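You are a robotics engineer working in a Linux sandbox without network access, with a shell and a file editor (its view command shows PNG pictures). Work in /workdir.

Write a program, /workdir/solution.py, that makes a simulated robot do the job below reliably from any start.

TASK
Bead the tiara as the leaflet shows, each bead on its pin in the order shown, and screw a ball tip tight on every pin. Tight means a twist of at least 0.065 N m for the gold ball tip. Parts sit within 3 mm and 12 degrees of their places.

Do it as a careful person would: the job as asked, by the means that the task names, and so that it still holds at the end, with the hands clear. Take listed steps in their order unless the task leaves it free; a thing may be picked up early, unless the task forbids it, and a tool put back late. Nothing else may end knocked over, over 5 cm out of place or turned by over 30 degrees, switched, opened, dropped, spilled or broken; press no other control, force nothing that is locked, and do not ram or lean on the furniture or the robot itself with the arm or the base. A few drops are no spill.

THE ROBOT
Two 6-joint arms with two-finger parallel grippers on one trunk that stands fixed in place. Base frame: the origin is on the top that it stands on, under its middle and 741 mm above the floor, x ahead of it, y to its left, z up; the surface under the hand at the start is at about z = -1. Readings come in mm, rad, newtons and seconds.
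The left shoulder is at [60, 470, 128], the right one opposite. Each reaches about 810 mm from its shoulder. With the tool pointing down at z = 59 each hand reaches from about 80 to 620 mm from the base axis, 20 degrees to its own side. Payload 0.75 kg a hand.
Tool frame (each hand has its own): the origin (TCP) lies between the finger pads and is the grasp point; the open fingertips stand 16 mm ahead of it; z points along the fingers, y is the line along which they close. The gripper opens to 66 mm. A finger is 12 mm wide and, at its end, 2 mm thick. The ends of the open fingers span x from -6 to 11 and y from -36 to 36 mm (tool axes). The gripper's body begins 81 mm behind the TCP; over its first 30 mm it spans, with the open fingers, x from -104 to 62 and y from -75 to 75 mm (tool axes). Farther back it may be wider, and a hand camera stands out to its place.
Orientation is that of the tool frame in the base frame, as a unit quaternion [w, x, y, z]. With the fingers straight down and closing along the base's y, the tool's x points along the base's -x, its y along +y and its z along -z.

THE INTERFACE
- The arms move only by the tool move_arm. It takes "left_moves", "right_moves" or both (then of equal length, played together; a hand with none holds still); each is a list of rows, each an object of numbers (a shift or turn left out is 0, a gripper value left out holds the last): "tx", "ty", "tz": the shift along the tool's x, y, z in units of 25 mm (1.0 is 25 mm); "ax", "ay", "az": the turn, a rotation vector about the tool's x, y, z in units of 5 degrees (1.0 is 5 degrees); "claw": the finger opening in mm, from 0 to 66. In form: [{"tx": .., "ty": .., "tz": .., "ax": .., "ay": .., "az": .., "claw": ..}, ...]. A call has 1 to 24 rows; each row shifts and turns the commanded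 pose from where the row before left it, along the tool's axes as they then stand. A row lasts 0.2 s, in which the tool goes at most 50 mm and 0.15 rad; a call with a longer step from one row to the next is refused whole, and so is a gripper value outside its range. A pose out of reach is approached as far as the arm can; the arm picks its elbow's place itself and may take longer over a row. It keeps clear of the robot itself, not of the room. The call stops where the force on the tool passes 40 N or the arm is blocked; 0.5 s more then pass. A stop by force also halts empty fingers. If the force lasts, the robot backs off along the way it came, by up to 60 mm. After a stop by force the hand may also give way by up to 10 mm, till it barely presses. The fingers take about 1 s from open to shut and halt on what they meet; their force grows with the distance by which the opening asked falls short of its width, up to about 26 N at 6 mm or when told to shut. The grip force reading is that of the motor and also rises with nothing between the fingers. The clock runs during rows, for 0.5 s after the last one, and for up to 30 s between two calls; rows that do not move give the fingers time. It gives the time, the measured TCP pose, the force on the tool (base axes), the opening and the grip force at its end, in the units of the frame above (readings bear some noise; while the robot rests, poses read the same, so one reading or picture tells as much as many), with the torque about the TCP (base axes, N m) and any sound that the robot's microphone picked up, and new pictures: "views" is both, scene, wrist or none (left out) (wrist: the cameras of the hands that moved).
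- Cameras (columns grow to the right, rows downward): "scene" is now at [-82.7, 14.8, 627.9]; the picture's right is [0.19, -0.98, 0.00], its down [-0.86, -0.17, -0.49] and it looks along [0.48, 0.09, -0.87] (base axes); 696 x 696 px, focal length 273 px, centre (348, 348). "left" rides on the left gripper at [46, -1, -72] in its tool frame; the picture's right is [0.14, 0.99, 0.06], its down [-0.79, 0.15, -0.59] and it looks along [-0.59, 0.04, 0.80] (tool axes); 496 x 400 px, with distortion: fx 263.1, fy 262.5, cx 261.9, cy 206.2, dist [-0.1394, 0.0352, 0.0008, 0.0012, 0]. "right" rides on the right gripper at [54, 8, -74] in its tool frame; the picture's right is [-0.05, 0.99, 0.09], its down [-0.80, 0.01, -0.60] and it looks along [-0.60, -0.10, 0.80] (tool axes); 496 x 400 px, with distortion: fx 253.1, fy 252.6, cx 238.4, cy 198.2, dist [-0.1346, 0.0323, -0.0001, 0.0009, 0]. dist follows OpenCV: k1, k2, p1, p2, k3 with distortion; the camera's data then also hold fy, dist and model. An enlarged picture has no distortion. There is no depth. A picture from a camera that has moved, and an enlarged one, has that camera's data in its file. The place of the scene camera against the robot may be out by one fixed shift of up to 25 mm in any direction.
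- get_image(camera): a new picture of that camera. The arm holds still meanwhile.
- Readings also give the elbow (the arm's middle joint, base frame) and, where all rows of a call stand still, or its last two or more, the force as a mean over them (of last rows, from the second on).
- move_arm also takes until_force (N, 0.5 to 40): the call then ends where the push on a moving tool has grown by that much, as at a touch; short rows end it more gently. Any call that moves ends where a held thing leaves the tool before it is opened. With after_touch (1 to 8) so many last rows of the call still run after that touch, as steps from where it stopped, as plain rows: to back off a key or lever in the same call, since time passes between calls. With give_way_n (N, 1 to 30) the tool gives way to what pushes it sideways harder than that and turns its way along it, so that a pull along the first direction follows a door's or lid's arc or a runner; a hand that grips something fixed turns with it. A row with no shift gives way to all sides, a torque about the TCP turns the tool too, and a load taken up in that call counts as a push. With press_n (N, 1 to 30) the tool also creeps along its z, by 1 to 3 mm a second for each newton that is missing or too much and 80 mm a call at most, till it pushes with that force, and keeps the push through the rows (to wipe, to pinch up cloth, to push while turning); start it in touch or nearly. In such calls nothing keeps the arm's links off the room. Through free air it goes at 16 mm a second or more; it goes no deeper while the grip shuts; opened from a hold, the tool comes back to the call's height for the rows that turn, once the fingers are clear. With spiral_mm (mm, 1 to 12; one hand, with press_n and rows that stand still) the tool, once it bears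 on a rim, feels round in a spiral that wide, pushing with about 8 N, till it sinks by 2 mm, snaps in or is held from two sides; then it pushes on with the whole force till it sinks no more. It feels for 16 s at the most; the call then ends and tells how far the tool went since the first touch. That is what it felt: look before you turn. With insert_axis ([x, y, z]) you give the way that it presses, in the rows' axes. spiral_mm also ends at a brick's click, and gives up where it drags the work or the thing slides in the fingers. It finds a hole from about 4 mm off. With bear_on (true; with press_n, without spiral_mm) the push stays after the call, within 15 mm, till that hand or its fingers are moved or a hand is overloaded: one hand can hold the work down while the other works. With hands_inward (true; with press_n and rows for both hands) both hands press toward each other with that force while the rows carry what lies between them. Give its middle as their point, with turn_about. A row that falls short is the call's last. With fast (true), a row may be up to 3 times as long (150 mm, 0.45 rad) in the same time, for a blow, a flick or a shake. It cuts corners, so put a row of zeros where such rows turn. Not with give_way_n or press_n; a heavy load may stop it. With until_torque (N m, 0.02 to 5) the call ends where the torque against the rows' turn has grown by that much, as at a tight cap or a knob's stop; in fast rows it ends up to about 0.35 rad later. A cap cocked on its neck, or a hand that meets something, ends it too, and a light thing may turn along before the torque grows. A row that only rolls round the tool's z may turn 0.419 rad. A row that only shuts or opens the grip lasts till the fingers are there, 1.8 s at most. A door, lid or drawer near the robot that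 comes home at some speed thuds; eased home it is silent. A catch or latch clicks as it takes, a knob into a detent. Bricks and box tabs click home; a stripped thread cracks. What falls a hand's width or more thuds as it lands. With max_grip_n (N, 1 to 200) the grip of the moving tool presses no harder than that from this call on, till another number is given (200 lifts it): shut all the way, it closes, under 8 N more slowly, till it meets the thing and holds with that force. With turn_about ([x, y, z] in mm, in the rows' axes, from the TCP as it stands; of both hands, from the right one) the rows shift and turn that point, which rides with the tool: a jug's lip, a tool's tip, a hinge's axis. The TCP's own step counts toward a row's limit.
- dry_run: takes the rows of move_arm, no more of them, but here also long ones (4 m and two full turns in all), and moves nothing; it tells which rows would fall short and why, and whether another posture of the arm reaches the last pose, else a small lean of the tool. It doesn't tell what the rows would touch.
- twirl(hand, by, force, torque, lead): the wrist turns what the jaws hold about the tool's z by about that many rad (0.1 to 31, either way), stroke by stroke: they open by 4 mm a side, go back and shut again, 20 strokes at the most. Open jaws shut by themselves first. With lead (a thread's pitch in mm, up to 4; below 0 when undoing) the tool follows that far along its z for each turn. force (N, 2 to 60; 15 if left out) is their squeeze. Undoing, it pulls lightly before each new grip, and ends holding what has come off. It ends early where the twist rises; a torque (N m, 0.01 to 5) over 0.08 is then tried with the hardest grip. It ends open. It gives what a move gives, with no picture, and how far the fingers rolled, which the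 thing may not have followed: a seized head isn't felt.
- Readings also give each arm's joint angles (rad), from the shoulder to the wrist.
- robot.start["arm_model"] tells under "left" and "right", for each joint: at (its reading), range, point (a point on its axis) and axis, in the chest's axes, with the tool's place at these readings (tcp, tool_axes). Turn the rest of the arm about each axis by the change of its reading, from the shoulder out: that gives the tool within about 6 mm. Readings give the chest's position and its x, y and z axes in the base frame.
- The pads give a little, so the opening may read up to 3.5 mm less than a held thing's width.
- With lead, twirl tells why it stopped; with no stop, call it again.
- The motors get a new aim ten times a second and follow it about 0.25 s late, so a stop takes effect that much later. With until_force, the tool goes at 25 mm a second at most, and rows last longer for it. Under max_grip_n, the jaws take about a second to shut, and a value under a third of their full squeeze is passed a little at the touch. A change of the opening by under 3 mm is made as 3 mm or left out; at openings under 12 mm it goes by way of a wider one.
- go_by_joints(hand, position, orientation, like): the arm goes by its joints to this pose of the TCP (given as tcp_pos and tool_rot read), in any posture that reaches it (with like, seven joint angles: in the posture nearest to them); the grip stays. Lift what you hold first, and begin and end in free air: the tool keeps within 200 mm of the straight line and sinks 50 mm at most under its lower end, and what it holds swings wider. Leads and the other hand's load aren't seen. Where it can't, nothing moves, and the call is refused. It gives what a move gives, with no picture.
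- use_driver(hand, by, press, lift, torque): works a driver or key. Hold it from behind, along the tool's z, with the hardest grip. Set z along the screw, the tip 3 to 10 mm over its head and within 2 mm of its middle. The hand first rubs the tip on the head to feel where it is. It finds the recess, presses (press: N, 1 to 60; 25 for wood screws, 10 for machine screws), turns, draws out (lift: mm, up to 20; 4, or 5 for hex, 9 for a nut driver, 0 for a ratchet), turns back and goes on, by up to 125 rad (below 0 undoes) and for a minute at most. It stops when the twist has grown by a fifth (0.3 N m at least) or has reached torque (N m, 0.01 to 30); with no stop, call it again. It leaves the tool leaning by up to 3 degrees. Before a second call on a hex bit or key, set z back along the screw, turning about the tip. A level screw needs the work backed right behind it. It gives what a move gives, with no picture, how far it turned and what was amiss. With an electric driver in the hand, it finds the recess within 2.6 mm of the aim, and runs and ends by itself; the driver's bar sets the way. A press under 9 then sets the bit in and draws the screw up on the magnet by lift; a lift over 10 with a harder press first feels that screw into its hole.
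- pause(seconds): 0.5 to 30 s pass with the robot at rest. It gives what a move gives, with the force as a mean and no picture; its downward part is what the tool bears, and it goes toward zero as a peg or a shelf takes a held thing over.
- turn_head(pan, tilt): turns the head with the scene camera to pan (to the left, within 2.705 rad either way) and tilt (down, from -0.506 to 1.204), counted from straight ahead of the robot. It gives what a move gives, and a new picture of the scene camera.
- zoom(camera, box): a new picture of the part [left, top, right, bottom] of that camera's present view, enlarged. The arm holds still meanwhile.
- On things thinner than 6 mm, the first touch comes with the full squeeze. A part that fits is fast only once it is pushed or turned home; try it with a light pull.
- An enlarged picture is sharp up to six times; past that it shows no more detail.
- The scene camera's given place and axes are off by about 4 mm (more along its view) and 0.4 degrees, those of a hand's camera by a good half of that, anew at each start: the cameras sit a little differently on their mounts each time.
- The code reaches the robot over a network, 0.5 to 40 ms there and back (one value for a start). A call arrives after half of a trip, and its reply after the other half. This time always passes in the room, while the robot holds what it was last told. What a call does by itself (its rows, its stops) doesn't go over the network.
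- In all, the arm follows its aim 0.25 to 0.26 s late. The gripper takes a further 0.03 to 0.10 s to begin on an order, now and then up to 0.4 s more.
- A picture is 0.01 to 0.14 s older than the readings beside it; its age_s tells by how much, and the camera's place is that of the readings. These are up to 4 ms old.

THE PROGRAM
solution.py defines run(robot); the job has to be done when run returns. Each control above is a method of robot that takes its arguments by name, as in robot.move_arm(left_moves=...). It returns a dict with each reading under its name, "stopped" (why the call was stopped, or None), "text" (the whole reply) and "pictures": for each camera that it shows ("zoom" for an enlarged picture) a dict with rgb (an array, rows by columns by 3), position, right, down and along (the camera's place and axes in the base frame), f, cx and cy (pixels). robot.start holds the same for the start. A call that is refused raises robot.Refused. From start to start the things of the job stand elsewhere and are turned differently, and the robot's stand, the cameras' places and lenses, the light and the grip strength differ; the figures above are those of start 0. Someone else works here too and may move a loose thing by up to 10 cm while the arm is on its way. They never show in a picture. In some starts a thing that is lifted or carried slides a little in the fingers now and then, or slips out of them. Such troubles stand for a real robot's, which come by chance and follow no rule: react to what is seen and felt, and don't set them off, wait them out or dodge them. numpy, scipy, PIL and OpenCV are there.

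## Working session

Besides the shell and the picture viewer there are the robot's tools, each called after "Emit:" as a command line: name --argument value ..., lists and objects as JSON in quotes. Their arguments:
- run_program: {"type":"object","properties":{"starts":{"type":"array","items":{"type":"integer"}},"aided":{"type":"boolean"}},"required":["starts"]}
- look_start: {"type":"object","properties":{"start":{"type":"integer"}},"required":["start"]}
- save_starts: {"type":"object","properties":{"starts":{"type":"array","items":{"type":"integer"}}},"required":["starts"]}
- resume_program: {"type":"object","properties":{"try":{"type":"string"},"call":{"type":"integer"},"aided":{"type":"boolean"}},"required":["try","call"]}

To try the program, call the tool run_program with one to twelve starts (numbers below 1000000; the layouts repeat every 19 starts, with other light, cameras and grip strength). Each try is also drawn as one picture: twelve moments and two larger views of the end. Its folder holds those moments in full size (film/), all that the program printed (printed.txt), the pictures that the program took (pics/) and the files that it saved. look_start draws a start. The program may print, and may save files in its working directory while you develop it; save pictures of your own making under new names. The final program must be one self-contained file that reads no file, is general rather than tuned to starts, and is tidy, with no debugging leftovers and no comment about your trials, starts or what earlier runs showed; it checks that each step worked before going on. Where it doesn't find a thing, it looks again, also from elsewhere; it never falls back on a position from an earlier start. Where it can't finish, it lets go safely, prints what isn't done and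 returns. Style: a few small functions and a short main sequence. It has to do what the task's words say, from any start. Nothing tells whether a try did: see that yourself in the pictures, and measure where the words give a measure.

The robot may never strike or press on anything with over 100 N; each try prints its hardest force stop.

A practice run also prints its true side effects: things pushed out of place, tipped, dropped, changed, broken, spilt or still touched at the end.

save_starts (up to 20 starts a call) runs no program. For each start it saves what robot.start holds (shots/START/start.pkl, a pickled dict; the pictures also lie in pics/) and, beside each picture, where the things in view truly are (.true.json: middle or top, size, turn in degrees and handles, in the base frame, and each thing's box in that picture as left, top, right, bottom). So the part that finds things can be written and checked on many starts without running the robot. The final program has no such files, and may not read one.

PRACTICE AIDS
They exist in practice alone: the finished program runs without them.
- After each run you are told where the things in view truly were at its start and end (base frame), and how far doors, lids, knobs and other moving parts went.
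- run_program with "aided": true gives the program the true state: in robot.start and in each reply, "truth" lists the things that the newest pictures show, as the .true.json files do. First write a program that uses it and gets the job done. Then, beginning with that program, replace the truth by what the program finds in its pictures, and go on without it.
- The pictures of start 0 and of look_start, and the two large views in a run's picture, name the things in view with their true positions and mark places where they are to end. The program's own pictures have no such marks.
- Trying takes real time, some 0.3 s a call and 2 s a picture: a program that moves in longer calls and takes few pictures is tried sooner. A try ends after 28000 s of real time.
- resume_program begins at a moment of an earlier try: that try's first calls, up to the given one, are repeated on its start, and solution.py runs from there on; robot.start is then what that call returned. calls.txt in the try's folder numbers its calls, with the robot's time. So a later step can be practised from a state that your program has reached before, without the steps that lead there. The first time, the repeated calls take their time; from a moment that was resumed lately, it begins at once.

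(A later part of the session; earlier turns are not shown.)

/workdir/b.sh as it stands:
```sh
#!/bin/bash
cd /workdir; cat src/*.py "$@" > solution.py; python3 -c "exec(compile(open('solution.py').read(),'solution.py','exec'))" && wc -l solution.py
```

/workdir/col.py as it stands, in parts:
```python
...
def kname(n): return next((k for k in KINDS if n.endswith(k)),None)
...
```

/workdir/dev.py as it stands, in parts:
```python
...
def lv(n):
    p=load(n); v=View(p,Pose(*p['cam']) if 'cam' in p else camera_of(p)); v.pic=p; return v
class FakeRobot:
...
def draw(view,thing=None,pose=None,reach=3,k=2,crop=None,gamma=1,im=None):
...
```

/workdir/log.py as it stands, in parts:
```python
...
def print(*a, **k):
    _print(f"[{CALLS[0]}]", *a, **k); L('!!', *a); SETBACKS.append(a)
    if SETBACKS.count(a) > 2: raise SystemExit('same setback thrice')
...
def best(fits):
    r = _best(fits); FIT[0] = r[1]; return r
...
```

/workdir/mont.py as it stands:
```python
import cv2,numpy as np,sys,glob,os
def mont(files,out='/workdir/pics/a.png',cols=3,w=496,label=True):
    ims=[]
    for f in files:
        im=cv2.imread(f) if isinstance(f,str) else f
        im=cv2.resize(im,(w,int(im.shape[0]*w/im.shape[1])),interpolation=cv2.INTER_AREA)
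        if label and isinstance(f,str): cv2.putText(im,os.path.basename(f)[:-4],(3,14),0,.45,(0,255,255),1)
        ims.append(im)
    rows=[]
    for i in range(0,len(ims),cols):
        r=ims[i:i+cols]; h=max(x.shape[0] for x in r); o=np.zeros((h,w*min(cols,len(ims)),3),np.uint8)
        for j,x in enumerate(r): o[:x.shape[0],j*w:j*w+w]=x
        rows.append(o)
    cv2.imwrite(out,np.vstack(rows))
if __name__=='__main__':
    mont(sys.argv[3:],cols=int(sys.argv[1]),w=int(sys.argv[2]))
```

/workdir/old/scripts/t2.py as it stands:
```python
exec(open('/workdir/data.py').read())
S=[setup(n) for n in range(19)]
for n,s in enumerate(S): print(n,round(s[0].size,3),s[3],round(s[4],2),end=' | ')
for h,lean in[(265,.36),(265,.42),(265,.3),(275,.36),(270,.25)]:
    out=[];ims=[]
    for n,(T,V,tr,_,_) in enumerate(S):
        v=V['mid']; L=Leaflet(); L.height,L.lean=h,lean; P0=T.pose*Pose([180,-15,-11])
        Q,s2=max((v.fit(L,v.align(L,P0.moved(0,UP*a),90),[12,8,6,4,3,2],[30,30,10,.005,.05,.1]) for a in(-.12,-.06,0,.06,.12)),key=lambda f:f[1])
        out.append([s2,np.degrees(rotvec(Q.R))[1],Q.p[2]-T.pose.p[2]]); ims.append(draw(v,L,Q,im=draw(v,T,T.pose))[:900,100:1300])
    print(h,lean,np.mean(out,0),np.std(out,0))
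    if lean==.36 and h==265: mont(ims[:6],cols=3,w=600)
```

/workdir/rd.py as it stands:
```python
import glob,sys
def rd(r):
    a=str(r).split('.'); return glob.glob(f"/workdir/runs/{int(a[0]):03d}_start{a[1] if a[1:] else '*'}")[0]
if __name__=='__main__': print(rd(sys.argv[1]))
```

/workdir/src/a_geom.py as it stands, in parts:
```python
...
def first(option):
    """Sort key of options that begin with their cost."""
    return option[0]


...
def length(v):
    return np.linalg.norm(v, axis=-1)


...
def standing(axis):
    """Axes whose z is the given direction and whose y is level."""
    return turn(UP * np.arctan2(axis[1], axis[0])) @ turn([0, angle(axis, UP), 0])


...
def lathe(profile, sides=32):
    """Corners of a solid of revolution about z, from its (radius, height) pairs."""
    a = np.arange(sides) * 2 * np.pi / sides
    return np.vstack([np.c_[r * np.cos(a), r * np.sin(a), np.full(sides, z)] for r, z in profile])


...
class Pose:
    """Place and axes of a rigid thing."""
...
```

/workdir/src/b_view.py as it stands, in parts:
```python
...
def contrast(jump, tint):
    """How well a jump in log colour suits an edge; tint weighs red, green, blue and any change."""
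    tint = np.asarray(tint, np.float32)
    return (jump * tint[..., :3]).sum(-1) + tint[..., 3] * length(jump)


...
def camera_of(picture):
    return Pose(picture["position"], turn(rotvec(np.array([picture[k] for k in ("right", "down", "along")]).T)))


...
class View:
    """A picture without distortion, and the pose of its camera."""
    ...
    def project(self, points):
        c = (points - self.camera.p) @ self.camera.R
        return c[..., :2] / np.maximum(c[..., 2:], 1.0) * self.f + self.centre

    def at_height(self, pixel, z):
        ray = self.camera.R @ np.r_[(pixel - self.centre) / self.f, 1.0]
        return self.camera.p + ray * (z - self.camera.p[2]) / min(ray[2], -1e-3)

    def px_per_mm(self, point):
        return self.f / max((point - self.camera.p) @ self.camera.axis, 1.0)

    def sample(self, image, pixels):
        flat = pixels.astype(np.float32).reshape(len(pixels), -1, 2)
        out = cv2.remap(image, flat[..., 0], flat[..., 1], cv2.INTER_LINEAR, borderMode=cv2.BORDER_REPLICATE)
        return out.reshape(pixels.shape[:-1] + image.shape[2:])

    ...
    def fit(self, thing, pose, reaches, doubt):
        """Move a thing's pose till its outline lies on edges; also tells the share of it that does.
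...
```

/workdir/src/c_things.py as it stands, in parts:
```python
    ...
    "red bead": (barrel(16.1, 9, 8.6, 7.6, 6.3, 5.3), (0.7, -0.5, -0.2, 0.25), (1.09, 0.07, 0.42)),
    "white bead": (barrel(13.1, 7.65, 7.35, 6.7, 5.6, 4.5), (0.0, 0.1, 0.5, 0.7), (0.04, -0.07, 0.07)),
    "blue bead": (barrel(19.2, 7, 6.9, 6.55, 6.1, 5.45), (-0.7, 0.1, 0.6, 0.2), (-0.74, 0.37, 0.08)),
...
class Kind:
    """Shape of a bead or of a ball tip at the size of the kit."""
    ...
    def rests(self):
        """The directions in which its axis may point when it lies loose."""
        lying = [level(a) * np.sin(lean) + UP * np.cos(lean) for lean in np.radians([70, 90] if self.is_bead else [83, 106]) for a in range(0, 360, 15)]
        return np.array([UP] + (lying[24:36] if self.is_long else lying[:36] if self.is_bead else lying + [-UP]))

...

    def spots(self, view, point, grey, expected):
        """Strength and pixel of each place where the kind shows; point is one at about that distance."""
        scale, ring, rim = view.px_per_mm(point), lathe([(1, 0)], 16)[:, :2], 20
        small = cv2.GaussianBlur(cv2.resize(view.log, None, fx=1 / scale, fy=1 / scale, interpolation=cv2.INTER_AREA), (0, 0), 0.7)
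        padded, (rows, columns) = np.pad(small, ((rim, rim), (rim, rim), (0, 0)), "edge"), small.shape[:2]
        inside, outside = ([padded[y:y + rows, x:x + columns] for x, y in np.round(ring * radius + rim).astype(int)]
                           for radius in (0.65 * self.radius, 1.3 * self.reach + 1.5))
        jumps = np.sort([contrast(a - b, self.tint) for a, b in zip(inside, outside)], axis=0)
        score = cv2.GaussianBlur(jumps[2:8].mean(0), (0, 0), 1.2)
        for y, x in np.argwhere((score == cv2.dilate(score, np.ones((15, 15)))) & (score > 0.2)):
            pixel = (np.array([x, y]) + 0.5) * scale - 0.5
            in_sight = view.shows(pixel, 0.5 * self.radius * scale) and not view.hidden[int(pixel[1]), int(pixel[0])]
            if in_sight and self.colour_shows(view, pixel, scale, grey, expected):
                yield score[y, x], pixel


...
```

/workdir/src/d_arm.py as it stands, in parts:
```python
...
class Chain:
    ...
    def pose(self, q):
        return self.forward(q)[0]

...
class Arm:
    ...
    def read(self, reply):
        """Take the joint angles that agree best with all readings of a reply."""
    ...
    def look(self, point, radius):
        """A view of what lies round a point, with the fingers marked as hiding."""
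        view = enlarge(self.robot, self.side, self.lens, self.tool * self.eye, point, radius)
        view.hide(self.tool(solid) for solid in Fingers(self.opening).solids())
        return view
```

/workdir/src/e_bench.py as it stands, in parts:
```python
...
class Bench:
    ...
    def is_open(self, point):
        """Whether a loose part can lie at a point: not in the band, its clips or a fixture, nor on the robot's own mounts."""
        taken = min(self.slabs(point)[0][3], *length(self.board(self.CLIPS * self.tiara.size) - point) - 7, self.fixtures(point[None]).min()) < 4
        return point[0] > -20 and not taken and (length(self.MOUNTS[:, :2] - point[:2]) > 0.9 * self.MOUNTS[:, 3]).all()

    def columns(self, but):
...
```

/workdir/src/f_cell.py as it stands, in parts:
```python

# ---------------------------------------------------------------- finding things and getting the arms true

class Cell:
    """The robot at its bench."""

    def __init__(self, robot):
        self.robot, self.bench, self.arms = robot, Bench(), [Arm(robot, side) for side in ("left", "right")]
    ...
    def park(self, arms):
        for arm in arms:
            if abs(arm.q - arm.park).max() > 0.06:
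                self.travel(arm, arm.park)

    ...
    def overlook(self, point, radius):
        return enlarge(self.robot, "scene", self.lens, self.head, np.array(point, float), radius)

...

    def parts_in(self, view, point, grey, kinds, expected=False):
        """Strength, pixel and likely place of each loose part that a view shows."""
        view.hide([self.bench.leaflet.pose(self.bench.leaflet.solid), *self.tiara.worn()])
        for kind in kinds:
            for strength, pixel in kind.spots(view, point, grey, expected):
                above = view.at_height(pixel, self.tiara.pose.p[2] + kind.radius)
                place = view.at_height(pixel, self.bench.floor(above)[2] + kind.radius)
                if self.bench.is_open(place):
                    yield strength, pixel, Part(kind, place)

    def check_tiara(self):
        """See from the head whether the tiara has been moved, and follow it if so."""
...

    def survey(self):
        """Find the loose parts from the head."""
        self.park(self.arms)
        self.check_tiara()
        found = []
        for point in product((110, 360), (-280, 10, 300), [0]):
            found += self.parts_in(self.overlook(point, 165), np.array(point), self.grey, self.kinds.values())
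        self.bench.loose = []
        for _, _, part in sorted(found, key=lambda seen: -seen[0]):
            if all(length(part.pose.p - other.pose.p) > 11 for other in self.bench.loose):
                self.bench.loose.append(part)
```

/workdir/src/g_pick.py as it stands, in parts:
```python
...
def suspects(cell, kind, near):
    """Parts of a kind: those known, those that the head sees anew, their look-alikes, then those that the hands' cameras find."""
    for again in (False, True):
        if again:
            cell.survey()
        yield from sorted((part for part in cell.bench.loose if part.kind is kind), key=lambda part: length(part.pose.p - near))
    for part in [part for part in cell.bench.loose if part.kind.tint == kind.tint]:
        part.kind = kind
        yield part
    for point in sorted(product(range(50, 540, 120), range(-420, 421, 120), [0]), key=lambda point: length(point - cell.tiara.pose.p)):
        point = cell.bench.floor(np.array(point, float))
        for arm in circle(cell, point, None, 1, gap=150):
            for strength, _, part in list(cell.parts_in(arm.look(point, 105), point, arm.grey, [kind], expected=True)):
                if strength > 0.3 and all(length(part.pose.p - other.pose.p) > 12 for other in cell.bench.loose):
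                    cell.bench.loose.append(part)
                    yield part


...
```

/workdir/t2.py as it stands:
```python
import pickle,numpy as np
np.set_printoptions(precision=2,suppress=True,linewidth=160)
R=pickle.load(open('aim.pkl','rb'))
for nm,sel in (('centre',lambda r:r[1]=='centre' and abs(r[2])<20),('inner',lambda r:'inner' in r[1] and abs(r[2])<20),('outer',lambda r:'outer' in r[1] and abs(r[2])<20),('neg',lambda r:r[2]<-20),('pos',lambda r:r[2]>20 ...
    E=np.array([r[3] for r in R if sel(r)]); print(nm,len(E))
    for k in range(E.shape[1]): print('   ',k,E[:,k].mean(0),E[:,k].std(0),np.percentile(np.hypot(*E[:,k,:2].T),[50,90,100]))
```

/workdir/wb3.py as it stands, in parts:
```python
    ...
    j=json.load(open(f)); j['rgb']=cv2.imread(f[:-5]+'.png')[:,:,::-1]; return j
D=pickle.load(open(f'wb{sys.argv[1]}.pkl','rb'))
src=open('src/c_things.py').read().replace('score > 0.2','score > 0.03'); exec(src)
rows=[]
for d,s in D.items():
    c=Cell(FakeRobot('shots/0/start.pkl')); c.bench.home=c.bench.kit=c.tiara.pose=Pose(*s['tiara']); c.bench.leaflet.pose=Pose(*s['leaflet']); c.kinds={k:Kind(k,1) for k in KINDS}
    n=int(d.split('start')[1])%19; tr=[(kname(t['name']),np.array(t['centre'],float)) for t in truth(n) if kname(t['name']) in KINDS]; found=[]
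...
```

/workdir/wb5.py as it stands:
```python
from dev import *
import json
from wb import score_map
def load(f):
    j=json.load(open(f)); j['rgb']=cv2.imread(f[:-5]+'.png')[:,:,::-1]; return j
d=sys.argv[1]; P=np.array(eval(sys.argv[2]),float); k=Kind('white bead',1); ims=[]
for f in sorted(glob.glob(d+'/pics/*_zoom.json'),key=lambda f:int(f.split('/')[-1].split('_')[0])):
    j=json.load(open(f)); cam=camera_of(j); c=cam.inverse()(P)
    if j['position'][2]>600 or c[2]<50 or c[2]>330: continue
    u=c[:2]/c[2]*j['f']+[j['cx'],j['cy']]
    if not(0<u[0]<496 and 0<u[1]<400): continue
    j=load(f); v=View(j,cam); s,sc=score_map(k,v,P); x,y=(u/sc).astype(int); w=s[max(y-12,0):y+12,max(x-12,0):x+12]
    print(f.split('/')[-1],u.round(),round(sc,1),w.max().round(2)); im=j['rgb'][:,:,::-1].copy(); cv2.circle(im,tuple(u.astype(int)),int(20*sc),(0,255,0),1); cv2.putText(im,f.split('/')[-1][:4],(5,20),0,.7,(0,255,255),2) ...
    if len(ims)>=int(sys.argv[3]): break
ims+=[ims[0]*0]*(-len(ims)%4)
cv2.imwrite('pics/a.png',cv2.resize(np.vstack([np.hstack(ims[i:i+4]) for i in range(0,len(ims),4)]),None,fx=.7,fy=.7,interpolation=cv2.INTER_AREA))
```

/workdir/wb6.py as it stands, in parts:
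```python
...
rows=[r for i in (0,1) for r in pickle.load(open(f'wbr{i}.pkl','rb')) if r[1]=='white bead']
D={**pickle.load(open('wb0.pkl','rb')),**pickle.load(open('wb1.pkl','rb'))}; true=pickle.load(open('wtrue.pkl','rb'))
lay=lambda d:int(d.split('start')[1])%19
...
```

View /workdir/pics/a.png

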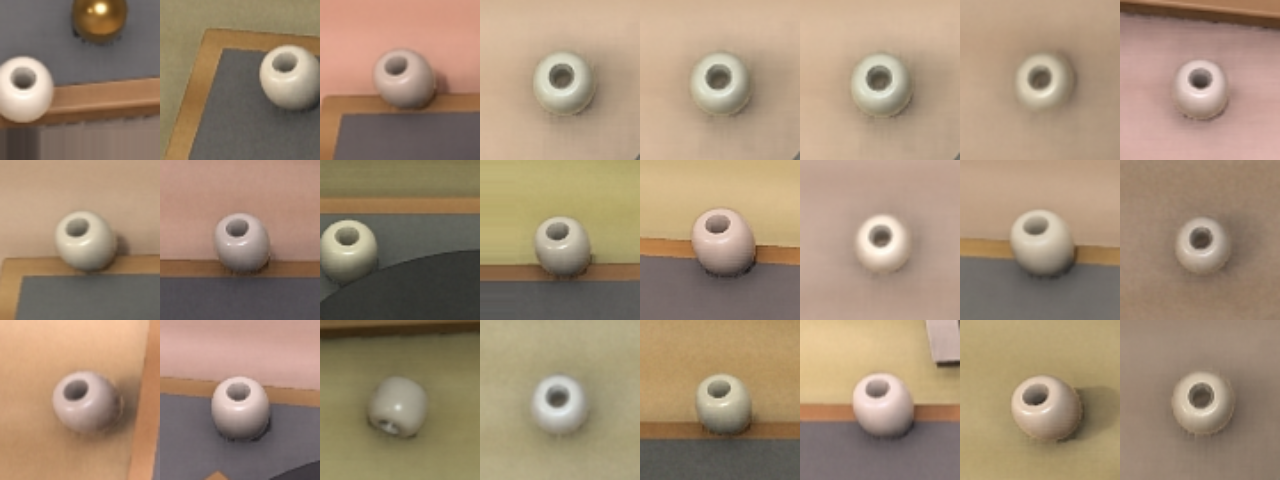

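```bash
cd /workdir && cat > wb7.py <<'E'
from dev import *
import json
def load(f):
    j=json.load(open(f)); j['rgb']=cv2.imread(f[:-5]+'.png')[:,:,::-1]; return j
D=pickle.load(open(f'wb{sys.argv[1]}.pkl','rb')); true=pickle.load(open('wtrue.pkl','rb'))
base=open('src/c_things.py').read().replace('score > 0.2','score > 0.06')
V={}
for nm,tint,rad in [('old',(0,.1,.5,.7),.65),('c8',(-.8,.1,1.3,.7),.65),('c15',(-1.5,.3,1.8,.7),.65),('c8r',(-.8,.1,1.3,.7),.72),('g',(-1,.5,1.1,.7),.65),('low',(-.8,.3,1.3,.4),.65)]:
    g=dict(globals()); exec(base.replace('0.65 * self.radius',f'{rad} * self.radius'),g); V[nm]=g['Kind']('white bead',1); V[nm].tint=tint
rows=[]
for d,s in D.items():
    c=Cell(FakeRobot('shots/0/start.pkl')); c.bench.home=c.bench.kit=c.tiara.pose=Pose(*s['tiara']); c.bench.leaflet.pose=Pose(*s['leaflet'])
    n=int(d.split('start')[1])%19; vs=[View(j,camera_of(j)) for j in map(load,s['tiles'])]
    for nm,k in V.items():
        found=[x for v in vs for x in c.parts_in(v,v.at_height(np.array([348,348.]),0),s['grey'],[k])]; loose=[]
        for st,px,p in sorted(found,key=lambda x:-x[0]):
            if all(length(p.pose.p-o[1])>11 for o in loose): loose.append((st,p.pose.p))
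        ts=[max([st for st,p in loose if length((p-s['tiara'][0]-t)[:2])<13],default=0) for t in true[n]]
        rows.append((nm,d,ts,[(st,p) for st,p in loose if st not in ts]))
pickle.dump(rows,open(f'wbv{sys.argv[1]}.pkl','wb'))
E
(python3 wb7.py 0 & python3 wb7.py 1; wait); python3 - <<'E'
import pickle,numpy as np
R=pickle.load(open('/workdir/wbv0.pkl','rb'))+pickle.load(open('/workdir/wbv1.pkl','rb'))
for nm in dict.fromkeys(r[0] for r in R):
    t=sorted((round(float(x),2),r[1][14:]) for r in R if r[0]==nm for x in r[2]); f=np.array([[st,np.hypot(*p[:2])] for r in R if r[0]==nm for st,p in r[3]])
    print(nm,t[:7],'false>.1/.15/.2/.25',[(int((f[:,0]>th).sum()),int(((f[:,0]>th)&(f[:,1]>75)).sum())) for th in (.1,.15,.2,.25)])
E
```

```text
old [(0.0, '1907'), (0.0, '93'), (0.18, '1907'), (0.19, '57'), (0.2, '1904'), (0.2, '57'), (0.2, '57')] false>.1/.15/.2/.25 [(325, 174), (64, 41), (14, 14), (4, 4)]
c8 [(0.24, '1907'), (0.25, '1904'), (0.27, '83'), (0.3, '1907'), (0.3, '57'), (0.3, '57'), (0.3, '83')] false>.1/.15/.2/.25 [(506, 363), (278, 161), (57, 31), (12, 12)]
c15 [(0.3, '1904'), (0.32, '83'), (0.33, '1907'), (0.35, '48'), (0.37, '83'), (0.38, '57'), (0.38, '57')] false>.1/.15/.2/.25 [(540, 400), (399, 265), (128, 60), (29, 20)]
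c8r [(0.22, '1904'), (0.22, '1907'), (0.23, '83'), (0.27, '57'), (0.28, '1907'), (0.28, '48'), (0.28, '57')] false>.1/.15/.2/.25 [(450, 317), (146, 58), (29, 23), (10, 10)]
g [(0.26, '1904'), (0.26, '1907'), (0.28, '83'), (0.31, '57'), (0.31, '57'), (0.31, '83'), (0.32, '1907')] false>.1/.15/.2/.25 [(506, 362), (270, 156), (50, 31), (12, 12)]
low [(0.19, '1907'), (0.22, '1904'), (0.23, '83'), (0.24, '1907'), (0.25, '57'), (0.25, '57'), (0.26, '57')] false>.1/.15/.2/.25 [(315, 196), (44, 22), (5, 5), (1, 1)]
```

```bash
cd /workdir && cat > wb8.py <<'E'
from col import *
ds=[d for d in sorted(glob.glob('runs/0*')) if int(d[5:8]) in (39,41,46)][int(sys.argv[1])::2]; out=[]
for d in ds:
    for f in sorted(glob.glob(f'{d}/v???_[lr]_watch.pkl')):
        p=pickle.load(open(f,'rb')); ts=[t for t in p['truth'] or [] if kname(t['name']) and length(np.subtract(t['centre'],p['point']))<16]
        if not ts or not ts[0]['name'].endswith('white bead'): continue
        v=lv(f[:-4]); v.hidden=np.unpackbits(p['hidden'])[:v.hidden.size].reshape(v.hidden.shape)*255; r=[]
        for tint in [(0,.1,.5,.7),(-.9,.4,1.2,.55)]:
            k=Kind('white bead',p['tiara'][2]); k.tint=tint; at=p['point']
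            pix=[px for _,px in k.spots(v,at,p['grey'],True) if length(v.at_height(px,at[2])-at)<25]+[v.project(at)]
            pose,share=best(k.fit(v,Pose(v.at_height(px,at[2]),standing(a)),[25]*3,0.05) for a in k.rests()[::3] for px in pix)
            _,false=best(k.fit(v,Pose(v.at_height(v.project(pose.p)+[22*v.px_per_mm(at),0],at[2]),standing(a)),[25]*3,0.05) for a in k.rests()[::3])
            r+=[share,false,*v.project(pose.p)/v.px_per_mm(at)]
        out.append((f,at[2]-p['tiara'][0][2]<0,r))
pickle.dump(out,open(f'wbw{sys.argv[1]}.pkl','wb'))
E
(python3 wb8.py 0 & python3 wb8.py 1; wait); python3 - <<'E'
import pickle,numpy as np
np.set_printoptions(precision=2,suppress=True,linewidth=170)
R=pickle.load(open('/workdir/wbw0.pkl','rb'))+pickle.load(open('/workdir/wbw1.pkl','rb'))
for table in (0,1):
    A=np.array([r[2] for r in R if r[1]==table]); print('table' if table else 'board',len(A))
    for nm,c in (('old',A[:,0]),('new',A[:,4]),('false old',A[:,1]),('false new',A[:,5]),('shift',np.hypot(*(A[:,2:4]-A[:,6:8]).T))): print('  ',nm,np.percentile(c,[0,5,25,50,75,95,100]))
E
```

```text
board 265
   old [0.23 0.78 0.85 0.88 0.91 0.94 0.97]
   new [0.18 0.75 0.84 0.87 0.9  0.94 0.97]
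   false old [0.   0.06 0.1  0.16 0.21 0.28 0.51]
   false new [0.   0.06 0.11 0.15 0.2  0.28 0.4 ]
   shift [ 0.    0.    0.    0.    0.01  0.01 10.13]
table 75
   old [0.44 0.68 0.79 0.84 0.89 0.92 0.95]
   new [0.43 0.67 0.79 0.84 0.89 0.92 0.94]
   false old [0.   0.04 0.1  0.17 0.23 0.34 0.4 ]
   false new [0.   0.04 0.11 0.17 0.23 0.3  0.61]
   shift [0.   0.   0.   0.   0.01 0.02 0.07]
```

```bash
cd /workdir && cp -r src old/src10 && cat ed.py && python3 - <<'E'
def sub(f,a,b):
    f='src/'+f; s=open(f).read(); assert s.count(a)==1,(f,a,s.count(a)); open(f,'w').write(s.replace(a,b))
sub('c_things.py','(0.0, 0.1, 0.5, 0.7), (0.04','(-0.9, 0.4, 1.2, 0.55), (0.04')
sub('c_things.py','''    def spots(self, view, point, grey, expected):
        """Strength and pixel of each place where the kind shows; point is one at about that distance."""''','''    def spots(self, view, point, grey, expected, least):
        """Strength and pixel of each place where the kind shows at least so strongly; point is one at about that distance."""''')
sub('c_things.py','(score > 0.2)','(score > least)')
sub('f_cell.py','kinds, expected=False):','kinds, expected=False, least=PLAIN):')
sub('f_cell.py','kind.spots(view, point, grey, expected)','kind.spots(view, point, grey, expected, least)')
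sub('f_cell.py','''getting the arms true

''','''getting the arms true

PLAIN, FAINT = 0.2, 0.1  # strengths with which a part may stand out in a picture


''')
sub('f_cell.py','''    def survey(self):
        """Find the loose parts from the head."""
        self.park(self.arms)
        self.check_tiara()
        found = []
        for point in product((110, 360), (-280, 10, 300), [0]):
            found += self.parts_in(self.overlook(point, 165), np.array(point), self.grey, self.kinds.values())
        self.bench.loose = []
        for _, _, part in sorted(found, key=lambda seen: -seen[0]):
            if all(length(part.pose.p - other.pose.p) > 11 for other in self.bench.loose):
                self.bench.loose.append(part)
''','''    def scan(self, kinds, least):
        """The parts of some kinds that the head sees, the plainest first."""
        self.park(self.arms)
        self.check_tiara()
        found = []
        for point in product((110, 360), (-280, 10, 300), [0]):
            found += self.parts_in(self.overlook(point, 165), np.array(point), self.grey, kinds, least=least)
        return [part for _, _, part in sorted(found, key=first, reverse=True)]

    def survey(self):
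        """Find the loose parts afresh."""
        parts, self.bench.loose = self.scan(self.kinds.values(), PLAIN), []
        for part in parts:
            self.bench.admit(part)
''')
sub('e_bench.py','''> 0.9 * self.MOUNTS[:, 3]).all()
''','''> np.minimum(self.MOUNTS[:, 3] + 3, 100)).all()

    def admit(self, part):
        """Note a loose part unless one is known at its place; tells whether it is new."""
        new = all(length(part.pose.p - other.pose.p) > 11 for other in self.loose)
        if new:
            self.loose.append(part)
        return new
''')
sub('g_pick.py','''their look-alikes, then those that the hands' cameras find."""''','''their look-alikes, faint ones, then those that the hands' cameras find."""''')
sub('g_pick.py','''        part.kind = kind
        yield part
''','''        part.kind = kind
        yield part
    yield from filter(cell.bench.admit, cell.scan([kind], FAINT))
''')
sub('g_pick.py','''            for strength, _, part in list(cell.parts_in(arm.look(point, 105), point, arm.grey, [kind], expected=True)):
                if strength > 0.3 and all(length(part.pose.p - other.pose.p) > 12 for other in cell.bench.loose):
                    cell.bench.loose.append(part)
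                    yield part
''','''            found = cell.parts_in(arm.look(point, 105), point, arm.grey, [kind], expected=True, least=0.25)
            yield from filter(cell.bench.admit, [part for _, _, part in found])
''')
E
./b.sh; sed -i 's/k=Kind(.white bead.,1); ims/k=Kind("white bead",1); ims/' wb5.py; python3 wb5.py runs/047_start1907 16,97,-3 8; grep -n "SURVEY" *.py | head -3
```

```text
def sub(f,a,b):
    f='/workdir/'+f; s=open(f).read(); assert s.count(a)==1,(f,a,s.count(a)); open(f,'w').write(s.replace(a,b))
def between(f,a,b,new):
    f='/workdir/'+f; s=open(f).read(); i=s.index(a); j=s.index(b,i) if b else len(s); open(f,'w').write(s[:i]+new+s[j:])
1510 solution.py
192_zoom.json [454. 388.] 1.8 0.16
441_zoom.json [199.  65.] 2.2 0.14
452_zoom.json [342. 362.] 1.2 0.04
468_zoom.json [199. 268.] 1.4 0.14
762_zoom.json [199.  64.] 2.2 0.14
779_zoom.json [343. 362.] 1.2 0.07
794_zoom.json [200. 267.] 1.4 0.14
1103_zoom.json [198.  50.] 2.2 0.15
sim.py:52:G["SURVEY"]=Cell.survey; Cell.survey=lambda s:None
sv.py:19:        it=iter(tiles); c.park=c.check_tiara=lambda *a:None; c.overlook=lambda *a:next(it)[0]; t0=time.time(); SURVEY(c)
```

```bash
cd /workdir && cat > t1.py <<'E'
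from dev import *
import json
from wb import score_map
def load(f):
    j=json.load(open(f)); j['rgb']=cv2.imread(f[:-5]+'.png')[:,:,::-1]; return j
k=Kind('white bead',1); ims=[]
for n,px in ((441,(196,83)),(468,(199,279))):
    j=load(f'runs/047_start1907/pics/{n}_zoom.json'); v=View(j,camera_of(j)); P=np.array([16,97,-3.]); sc=v.px_per_mm(P); ring=lathe([(1,0)],16)[:,:2]; px=np.array(px,float)
    a,b=(v.sample(v.log,(px+ring*r*sc)[None])[0] for r in (5,11.5)); print((a-b).T, contrast(a-b,k.tint),sep='\n')
    pose,share=best(k.fit(v,Pose(v.at_height(px,-3),standing(x)),[25]*3,0.05) for x in k.rests()); print(share,v.project(pose.p),v.px_per_mm(pose.p),sc)
    ims.append(cv2.resize(draw(v,k,pose,k=6,crop=2.5),(400,400)))
cv2.imwrite('pics/a.png',np.hstack(ims))
E
python3 t1.py
```

```text
[[-0.15 -0.05  0.04 -0.03 -0.39 -0.6  -0.51 -0.11 -0.02 -0.04 -0.05 -0.11 -0.18 -0.25 -0.26 -0.2 ]
 [-0.02  0.08  0.19  0.11 -0.28 -0.5  -0.4   0.01  0.1   0.07  0.05 -0.02 -0.09 -0.15 -0.15 -0.08]
 [-0.06  0.06  0.2   0.11 -0.3  -0.52 -0.4   0.04  0.13  0.07  0.02 -0.08 -0.15 -0.22 -0.21 -0.12]]
[0.14 0.22 0.43 0.29 0.2  0.24 0.24 0.22 0.3  0.2  0.13 0.08 0.09 0.1  0.12 0.13]
0.2684268412491542 [193.04  82.02] 2.1189983433421773 2.2015007508050912
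[[-0.32 -0.16 -0.01  0.02 -0.17 -0.38 -0.4  -0.01  0.02 -0.1  -0.22 -0.36 -0.48 -0.49 -0.47 -0.43]
 [-0.24 -0.06  0.13  0.17 -0.03 -0.26 -0.27  0.14  0.15 -0.   -0.13 -0.3  -0.42 -0.44 -0.41 -0.36]
 [-0.27 -0.04  0.18  0.23  0.02 -0.22 -0.24  0.19  0.19  0.   -0.17 -0.37 -0.52 -0.53 -0.49 -0.42]]
[0.13 0.17 0.4  0.49 0.26 0.26 0.26 0.42 0.4  0.15 0.11 0.09 0.09 0.1  0.11 0.12]
0.3510050338403362 [197.18 278.6 ] 1.316584972273098 1.3596974038259342
```

View /workdir/pics/a.png

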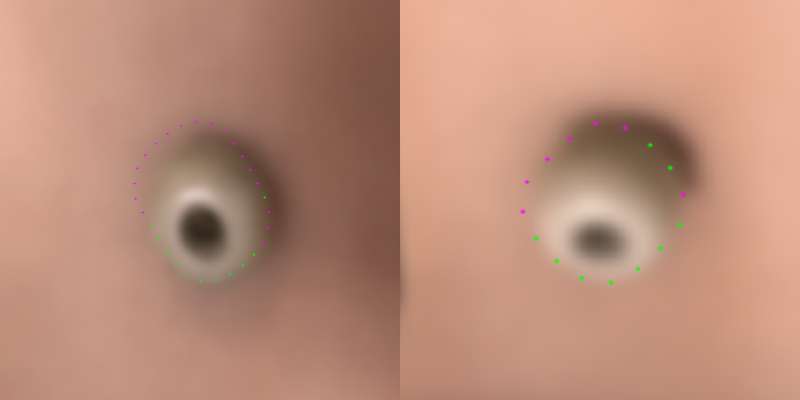

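```bash
cd /workdir && python3 - <<'E'
s=open('wb7.py').read()
i=s.index("base=open"); j=s.index("rows=[]")
s=s[:i]+'''V={}
for tint in [(-.9,.4,1.2,.55),(-1.2,.6,.9,.7),(-1.3,.7,.9,.55),(-1.4,.7,.9,.6),(-1.2,.6,1,.55)]:
    V[tint]=Kind('white bead',1); V[tint].tint=tint
'''+s[j:].replace("s['grey'],[k])","s['grey'],[k],least=.06)")
open('wb7.py','w').write(s)
E
(python3 wb7.py 0 & python3 wb7.py 1; wait); python3 - <<'E'
import pickle,numpy as np
R=pickle.load(open('/workdir/wbv0.pkl','rb'))+pickle.load(open('/workdir/wbv1.pkl','rb'))
for nm in dict.fromkeys(r[0] for r in R):
    t=sorted((round(float(x),2),r[1][14:]) for r in R if r[0]==nm for x in r[2]); f=np.array([[st,np.hypot(*p[:2])] for r in R if r[0]==nm for st,p in r[3]])
    print(nm,t[:5],'false>.1/.15/.2/.25',[int((f[:,0]>th).sum()) for th in (.1,.15,.2,.25)])
E
for t in "(-1.2,.6,.9,.7)" "(-1.3,.7,.9,.55)" "(-1.4,.7,.9,.6)"; do sed "s/ims=\[\]$/ims=[]; k.tint=$t/" wb5.py > t2.py; python3 t2.py runs/047_start1907 16,97,-3 8 | awk '{printf "%s ", $NF}'; echo; done
```

```text
(-0.9, 0.4, 1.2, 0.55) [(0.22, '1907'), (0.24, '1904'), (0.25, '83'), (0.28, '1907'), (0.28, '57')] false>.1/.15/.2/.25 [336, 72, 19, 5]
(-1.2, 0.6, 0.9, 0.7) [(0.24, '1904'), (0.26, '83'), (0.27, '1907'), (0.29, '48'), (0.29, '83')] false>.1/.15/.2/.25 [442, 173, 40, 12]
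(-1.3, 0.7, 0.9, 0.55) [(0.22, '1904'), (0.23, '83'), (0.25, '48'), (0.26, '1907'), (0.27, '83')] false>.1/.15/.2/.25 [368, 67, 16, 9]
(-1.4, 0.7, 0.9, 0.6) [(0.22, '1904'), (0.24, '83'), (0.25, '48'), (0.27, '83'), (0.28, '1907')] false>.1/.15/.2/.25 [421, 114, 20, 9]
(-1.2, 0.6, 1, 0.55) [(0.22, '1904'), (0.24, '83'), (0.25, '1907'), (0.26, '48'), (0.27, '83')] false>.1/.15/.2/.25 [351, 70, 16, 10]
0.14 0.23 0.07 0.31 0.22 0.08 0.3 0.22 
0.12 0.2 0.06 0.26 0.2 0.06 0.25 0.2 
0.12 0.23 0.07 0.3 0.22 0.07 0.3 0.22 
```

```bash
cd /workdir && python3 - <<'E'
from ed import sub
sub('src/c_things.py','(-0.9, 0.4, 1.2, 0.55)','(-1.3, 0.65, 0.95, 0.6)')
sub('src/g_pick.py',', expected=True, least=0.25)',', expected=True)')
sub('wb8.py','(-.9,.4,1.2,.55)','(-1.3,.65,.95,.6)')
sub('wb8.py',"p['grey'],True)","p['grey'],True,.2)")
E
(python3 wb8.py 0 & python3 wb8.py 1; wait); python3 - <<'E'
import pickle,numpy as np
np.set_printoptions(precision=2,suppress=True,linewidth=170)
R=pickle.load(open('/workdir/wbw0.pkl','rb'))+pickle.load(open('/workdir/wbw1.pkl','rb'))
for table in (0,1):
    A=np.array([r[2] for r in R if r[1]==table]); print('table' if table else 'board',len(A))
    for nm,c in (('old',A[:,0]),('new',A[:,4]),('false old',A[:,1]),('false new',A[:,5]),('shift',np.hypot(*(A[:,2:4]-A[:,6:8]).T))): print('  ',nm,np.percentile(c,[0,5,25,50,75,95,100]))
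E
./b.sh dbg.py log.py
```

```text
board 265
   old [0.23 0.78 0.85 0.88 0.91 0.94 0.97]
   new [0.27 0.74 0.84 0.86 0.89 0.93 0.96]
   false old [0.   0.06 0.1  0.16 0.21 0.28 0.51]
   false new [0.   0.05 0.1  0.15 0.2  0.28 0.42]
   shift [0.   0.   0.   0.   0.01 0.02 8.95]
table 75
   old [0.44 0.68 0.79 0.84 0.89 0.92 0.95]
   new [0.41 0.68 0.79 0.84 0.88 0.92 0.93]
   false old [0.   0.04 0.1  0.17 0.23 0.34 0.4 ]
   false new [0.   0.04 0.1  0.16 0.22 0.35 0.74]
   shift [0.   0.   0.   0.01 0.01 0.03 0.38]
1645 solution.py
```

Emit:
run_program --starts '[1907,1904]'

```text
start 1907: the simulator could not run this start; take another

start 1904: the simulator could not run this start; take another
```

```bash
cd /workdir; ls -la runs | tail -4; for d in runs/048*; do ls -la $d; cat $d/printed.txt; done 2>&1 | head -30
```

```text
drwxr-xr-x   4 agent agent  4096 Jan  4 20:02 047_start1906
drwxr-xr-x   4 agent agent  4096 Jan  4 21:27 047_start1907
drwxr-xr-x   4 agent agent  4096 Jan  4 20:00 047_start1908
drwxr-xr-x   4 agent agent  4096 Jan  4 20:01 047_start1909
ls: cannot access 'runs/048*': No such file or directory
cat: 'runs/048*/printed.txt': No such file or directory
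```

Emit:
run_program --starts '[1926,1923]'

```text
start 1926: the program ran to its end; ended at 1241 s after 784 calls; force stops 0; side effects: none; picture: runs/049_start1926/film.png
truly, at the start (base frame, mm): large purple bead middle [182.0, 174.0, 10.0], turned -50.0 degrees; white bead middle [304.0, 219.0, 7.0], turned 25.0 degrees; red bead middle [86.0, 156.0, -2.0], turned 174.0 degrees; long blue bead middle [123.0, -19.0, 7.0], turned -68.0 degrees; red bead middle [305.0, -222.0, 8.0], turned 36.0 degrees; white bead middle [16.0, 97.0, -3.0], turned 42.0 degrees; red bead middle [81.0, -124.0, -2.0], turned -100.0 degrees; white bead middle [321.0, 272.0, 7.0], turned 10.0 degrees; long blue bead middle [335.0, 134.0, -3.0], turned 68.0 degrees; long blue bead middle [285.0, 245.0, 7.0], turned -31.0 degrees; gold ball tip middle [322.0, -90.0, 8.0], turned -22.0 degrees; gold ball tip middle [169.0, -262.0, -2.0], turned -89.0 degrees; gold ball tip middle [181.0, -74.0, 8.0], turned 30.0 degrees; gold ball tip middle [254.0, -243.0, -2.0], turned 115.0 degrees; gold ball tip middle [288.0, 178.0, 8.0], turned 75.0 degrees; tiara leaflet middle [465.0, 18.0, 123.0], turned -86.0 degrees
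truly, at the end (base frame, mm): large purple bead middle [173.0, 34.0, 27.0], turned -77.0 degrees; white bead middle [173.0, 34.0, 42.0], turned 74.0 degrees; red bead middle [182.0, 70.0, 26.0], turned -111.0 degrees; long blue bead middle [213.0, -24.0, 27.0], turned 57.0 degrees; red bead middle [183.0, -1.0, 26.0], turned 98.0 degrees; white bead middle [184.0, 0.0, 39.0], turned -109.0 degrees; red bead middle [173.0, 34.0, 56.0], turned 152.0 degrees; white bead middle [182.0, 70.0, 39.0], turned -39.0 degrees; long blue bead middle [172.0, 34.0, 72.0], turned 84.0 degrees; long blue bead middle [209.0, 94.0, 27.0], turned 115.0 degrees; gold ball tip middle [172.0, 34.0, 88.0], turned -66.0 degrees; gold ball tip middle [184.0, -1.0, 53.0], turned 155.0 degrees; gold ball tip middle [210.0, 94.0, 43.0], turned 39.0 degrees; gold ball tip middle [213.0, -23.0, 43.0], turned 32.0 degrees; gold ball tip middle [182.0, 70.0, 53.0], turned -148.0 degrees; green bead middle [139.0, 254.0, 8.0], turned -89.0 degrees
[784] The tiara is finished.

start 1923: the program ran to its end; ended at 1116 s after 719 calls; force stops 0; side effects: none; picture: runs/049_start1923/film.png
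truly, at the start (base frame, mm): large purple bead middle [434.0, 167.0, 14.0], turned 123.0 degrees; white bead middle [183.0, -7.0, 0.0], turned -31.0 degrees; red bead middle [313.0, 135.0, 13.0], turned 75.0 degrees; long blue bead middle [330.0, -131.0, 12.0], turned -7.0 degrees; red bead middle [457.0, 289.0, 13.0], turned -55.0 degrees; white bead middle [269.0, 208.0, 11.0], turned 142.0 degrees; red bead middle [372.0, 282.0, 13.0], turned -157.0 degrees; white bead middle [447.0, 68.0, 11.0], turned -60.0 degrees; long blue bead middle [292.0, -246.0, 12.0], turned -171.0 degrees; long blue bead middle [197.0, 36.0, 0.0], turned 106.0 degrees; gold ball tip middle [207.0, -190.0, 12.0], turned -37.0 degrees; gold ball tip middle [231.0, 41.0, 12.0], turned 116.0 degrees; gold ball tip middle [210.0, 237.0, 1.0], turned -29.0 degrees; gold ball tip middle [328.0, 179.0, 12.0], turned -158.0 degrees; gold ball tip middle [245.0, 0.0, 12.0], turned -106.0 degrees; tiara band middle [343.0, 25.0, 51.0], turned -97.0 degrees
truly, at the end (base frame, mm): large purple bead middle [289.0, 35.0, 34.0], turned 22.0 degrees; white bead middle [294.0, -5.0, 47.0], turned -95.0 degrees; red bead middle [294.0, -6.0, 32.0], turned -139.0 degrees; long blue bead middle [288.0, 35.0, 83.0], turned 24.0 degrees; red bead middle [288.0, 35.0, 65.0], turned -140.0 degrees; white bead middle [308.0, 71.0, 47.0], turned -179.0 degrees; red bead middle [307.0, 72.0, 32.0], turned 64.0 degrees; white bead middle [288.0, 35.0, 50.0], turned 172.0 degrees; long blue bead middle [321.0, -36.0, 34.0], turned -25.0 degrees; long blue bead middle [343.0, 90.0, 34.0], turned -53.0 degrees; gold ball tip middle [294.0, -6.0, 62.0], turned 53.0 degrees; gold ball tip middle [289.0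, 35.0, 100.0], turned -46.0 degrees; gold ball tip middle [343.0, 91.0, 51.0], turned 175.0 degrees; gold ball tip middle [308.0, 71.0, 62.0], turned -40.0 degrees; gold ball tip middle [321.0, -36.0, 51.0], turned -179.0 degrees; green bead middle [285.0, 274.0, 13.0], turned -97.0 degrees
[719] The tiara is finished.
```

Emit:
run_program --starts '[1907,1904]'

```text
start 1907: the program ran to its end; ended at 1160 s after 761 calls; force stops 0; side effects: none; picture: runs/050_start1907/film.png
truly, at the start (base frame, mm): large purple bead middle [182.0, 174.0, 10.0], turned -50.0 degrees; white bead middle [304.0, 219.0, 7.0], turned 25.0 degrees; red bead middle [86.0, 156.0, -2.0], turned 174.0 degrees; long blue bead middle [123.0, -19.0, 7.0], turned -68.0 degrees; red bead middle [305.0, -222.0, 8.0], turned 36.0 degrees; white bead middle [16.0, 97.0, -3.0], turned 42.0 degrees; red bead middle [81.0, -124.0, -2.0], turned -100.0 degrees; white bead middle [321.0, 272.0, 7.0], turned 10.0 degrees; long blue bead middle [335.0, 134.0, -3.0], turned 68.0 degrees; long blue bead middle [285.0, 245.0, 7.0], turned -31.0 degrees; gold ball tip middle [322.0, -90.0, 8.0], turned -22.0 degrees; gold ball tip middle [169.0, -262.0, -2.0], turned -89.0 degrees; gold ball tip middle [181.0, -74.0, 8.0], turned 30.0 degrees; gold ball tip middle [254.0, -243.0, -2.0], turned 115.0 degrees; gold ball tip middle [288.0, 178.0, 8.0], turned 75.0 degrees; tiara leaflet middle [465.0, 18.0, 123.0], turned -86.0 degrees
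truly, at the end (base frame, mm): large purple bead middle [172.0, 36.0, 27.0], turned -73.0 degrees; white bead middle [171.0, 36.0, 42.0], turned -101.0 degrees; red bead middle [184.0, 71.0, 26.0], turned -116.0 degrees; long blue bead middle [209.0, -24.0, 27.0], turned -10.0 degrees; red bead middle [182.0, 0.0, 26.0], turned 90.0 degrees; white bead middle [182.0, 0.0, 39.0], turned -119.0 degrees; red bead middle [171.0, 36.0, 56.0], turned 143.0 degrees; white bead middle [184.0, 71.0, 39.0], turned -26.0 degrees; long blue bead middle [172.0, 36.0, 72.0], turned -128.0 degrees; long blue bead middle [213.0, 93.0, 27.0], turned 87.0 degrees; gold ball tip middle [172.0, 36.0, 88.0], turned -69.0 degrees; gold ball tip middle [181.0, 0.0, 53.0], turned 133.0 degrees; gold ball tip middle [214.0, 93.0, 43.0], turned 38.0 degrees; gold ball tip middle [209.0, -25.0, 43.0], turned 25.0 degrees; gold ball tip middle [184.0, 71.0, 53.0], turned -156.0 degrees; green bead middle [139.0, 250.0, 8.0], turned -89.0 degrees
[761] The tiara is finished.

start 1904: the program ran to its end; ended at 1111 s after 733 calls; force stops 0; side effects: none; picture: runs/050_start1904/film.png
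truly, at the start (base frame, mm): large purple bead middle [434.0, 167.0, 14.0], turned 123.0 degrees; white bead middle [183.0, -7.0, 0.0], turned -31.0 degrees; red bead middle [313.0, 135.0, 13.0], turned 75.0 degrees; long blue bead middle [330.0, -131.0, 12.0], turned -7.0 degrees; red bead middle [457.0, 289.0, 13.0], turned -55.0 degrees; white bead middle [269.0, 208.0, 11.0], turned 142.0 degrees; red bead middle [372.0, 282.0, 13.0], turned -157.0 degrees; white bead middle [447.0, 68.0, 11.0], turned -60.0 degrees; long blue bead middle [292.0, -246.0, 12.0], turned -171.0 degrees; long blue bead middle [197.0, 36.0, 0.0], turned 106.0 degrees; gold ball tip middle [207.0, -190.0, 12.0], turned -37.0 degrees; gold ball tip middle [231.0, 41.0, 12.0], turned 116.0 degrees; gold ball tip middle [210.0, 237.0, 1.0], turned -29.0 degrees; gold ball tip middle [328.0, 179.0, 12.0], turned -158.0 degrees; gold ball tip middle [245.0, 0.0, 12.0], turned -106.0 degrees; tiara band middle [343.0, 25.0, 51.0], turned -97.0 degrees
truly, at the end (base frame, mm): large purple bead middle [290.0, 35.0, 34.0], turned 36.0 degrees; white bead middle [295.0, -6.0, 47.0], turned -112.0 degrees; red bead middle [295.0, -6.0, 32.0], turned 61.0 degrees; long blue bead middle [290.0, 34.0, 83.0], turned 145.0 degrees; red bead middle [289.0, 35.0, 65.0], turned -114.0 degrees; white bead middle [309.0, 71.0, 47.0], turned 155.0 degrees; red bead middle [309.0, 71.0, 32.0], turned 70.0 degrees; white bead middle [289.0, 35.0, 50.0], turned -162.0 degrees; long blue bead middle [322.0, -36.0, 34.0], turned -12.0 degrees; long blue bead middle [344.0, 91.0, 34.0], turned -1.0 degrees; gold ball tip middle [295.0, -6.0, 62.0], turned 86.0 degrees; gold ball tip middle [344.0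, 91.0, 51.0], turned -32.0 degrees; gold ball tip middle [308.0, 71.0, 62.0], turned 33.0 degrees; gold ball tip middle [290.0, 35.0, 100.0], turned 28.0 degrees; gold ball tip middle [322.0, -37.0, 51.0], turned -177.0 degrees; green bead middle [285.0, 274.0, 13.0], turned -97.0 degrees
[733] The tiara is finished.
```

```bash
cd /workdir && for r in 050_start1907 050_start1904; do grep -E "survey|learn whit|NO FIT|NOT SEEN" runs/$r/log.txt | cut -c1-90; done; python3 - <<'E'
import pickle
from mont import mont
R=pickle.load(open('/workdir/wbw0.pkl','rb'))+pickle.load(open('/workdir/wbw1.pkl','rb'))
R=sorted(R,key=lambda r:-r[2][5])[:3]; print([(r[0],round(r[2][5],2)) for r in R]); mont([r[0][:-4]+'.png' for r in R],w=300)
E
```

```text
[59 v25 179s] survey [('yell', 203, -188, 10), ('blue', 332, 131, -1), ('red ', 303, -224,
[216 v60 563s]   learn whit 0.75 [10.4 95.5  0.8] lean 0 az 0 lead 0.34 None
[218 v61 578s]   learn whit 0.80 [12.  93.8 -2.2] lean 0 az 0 lead 0.86 None
[220 v62 588s]   learn whit 0.70 [11.8 93.7 -2.2] lean 0 az 0 lead 1.33 None
[239 v65 653s]   learn whit 0.81 [300.9 218.8  13.7] lean 0 az 0 lead 0.31 None
[241 v66 658s]   learn whit 0.88 [302.2 216.8   9.5] lean 0 az 0 lead 0.79 None
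[243 v67 664s]   learn whit 0.86 [302.4 216.7   9.5] lean 0 az 0 lead 1.26 None
[262 v70 714s]   learn whit 0.80 [317.4 271.4  13.6] lean 0 az 0 lead 0.39 None
[264 v71 720s]   learn whit 0.82 [319.1 269.9   9.5] lean 0 az 0 lead 0.78 None
[266 v72 729s]   learn whit 0.83 [319.5 270.    9.2] lean 0 az 0 lead 1.28 None
[55 v23 170s] survey [('yell', 287, -215, 11), ('blue', 194, 35, -1), ('red ', 308, 133, 1
[195 v55 526s]   learn whit 0.75 [180.1  -9.7   1.6] lean 0 az 0 lead 0.42 None
[197 v56 532s]   learn whit 0.85 [180.   -8.1  -1.2] lean 0 az 0 lead 0.88 None
[200 v57 543s]   learn whit 0.73 [179.9  -8.   -0.9] lean 0 az 0 lead 1.22 None
[228 v61 615s]   learn whit 0.16 [442.   67.6  14.7] lean 0 az 0 lead 0.52 None
[230 v62 621s]   learn whit 0.86 [443.6  66.6  12. ] lean 0 az 0 lead 1.18 None
[232 v63 631s]   learn whit 0.91 [443.5  66.4  11.8] lean 0 az 0 lead 1.85 None
[251 v66 695s]   learn whit 0.84 [263.6 208.6  14.2] lean 0 az 0 lead 0.45 None
[253 v67 701s]   learn whit 0.86 [264.5 206.9  11.2] lean 0 az 0 lead 1.07 None
[256 v68 712s]   learn whit 0.91 [264.4 206.7  11.6] lean 0 az 0 lead 1.62 None
[324 v81 918s]   NO FIT 0.68
[324 v81 918s]   NOT SEEN ball tip [324.   178.19  10.61] None
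[326 v82 922s]   NO FIT 0.68
[326 v82 922s]   NOT SEEN ball tip [324.   178.19  10.61] None
[672 v155 2088s] survey [('yell', 286, -216, 11), ('ball', 297, 227, 11), ('gree', 280, 27
[('runs/041_start76/v060_l_watch.pkl', np.float64(0.74)), ('runs/046_start85/v055_r_watch.pkl', np.float64(0.42)), ('runs/041_start67/v064_r_watch.pkl', np.float64(0.38))]
```

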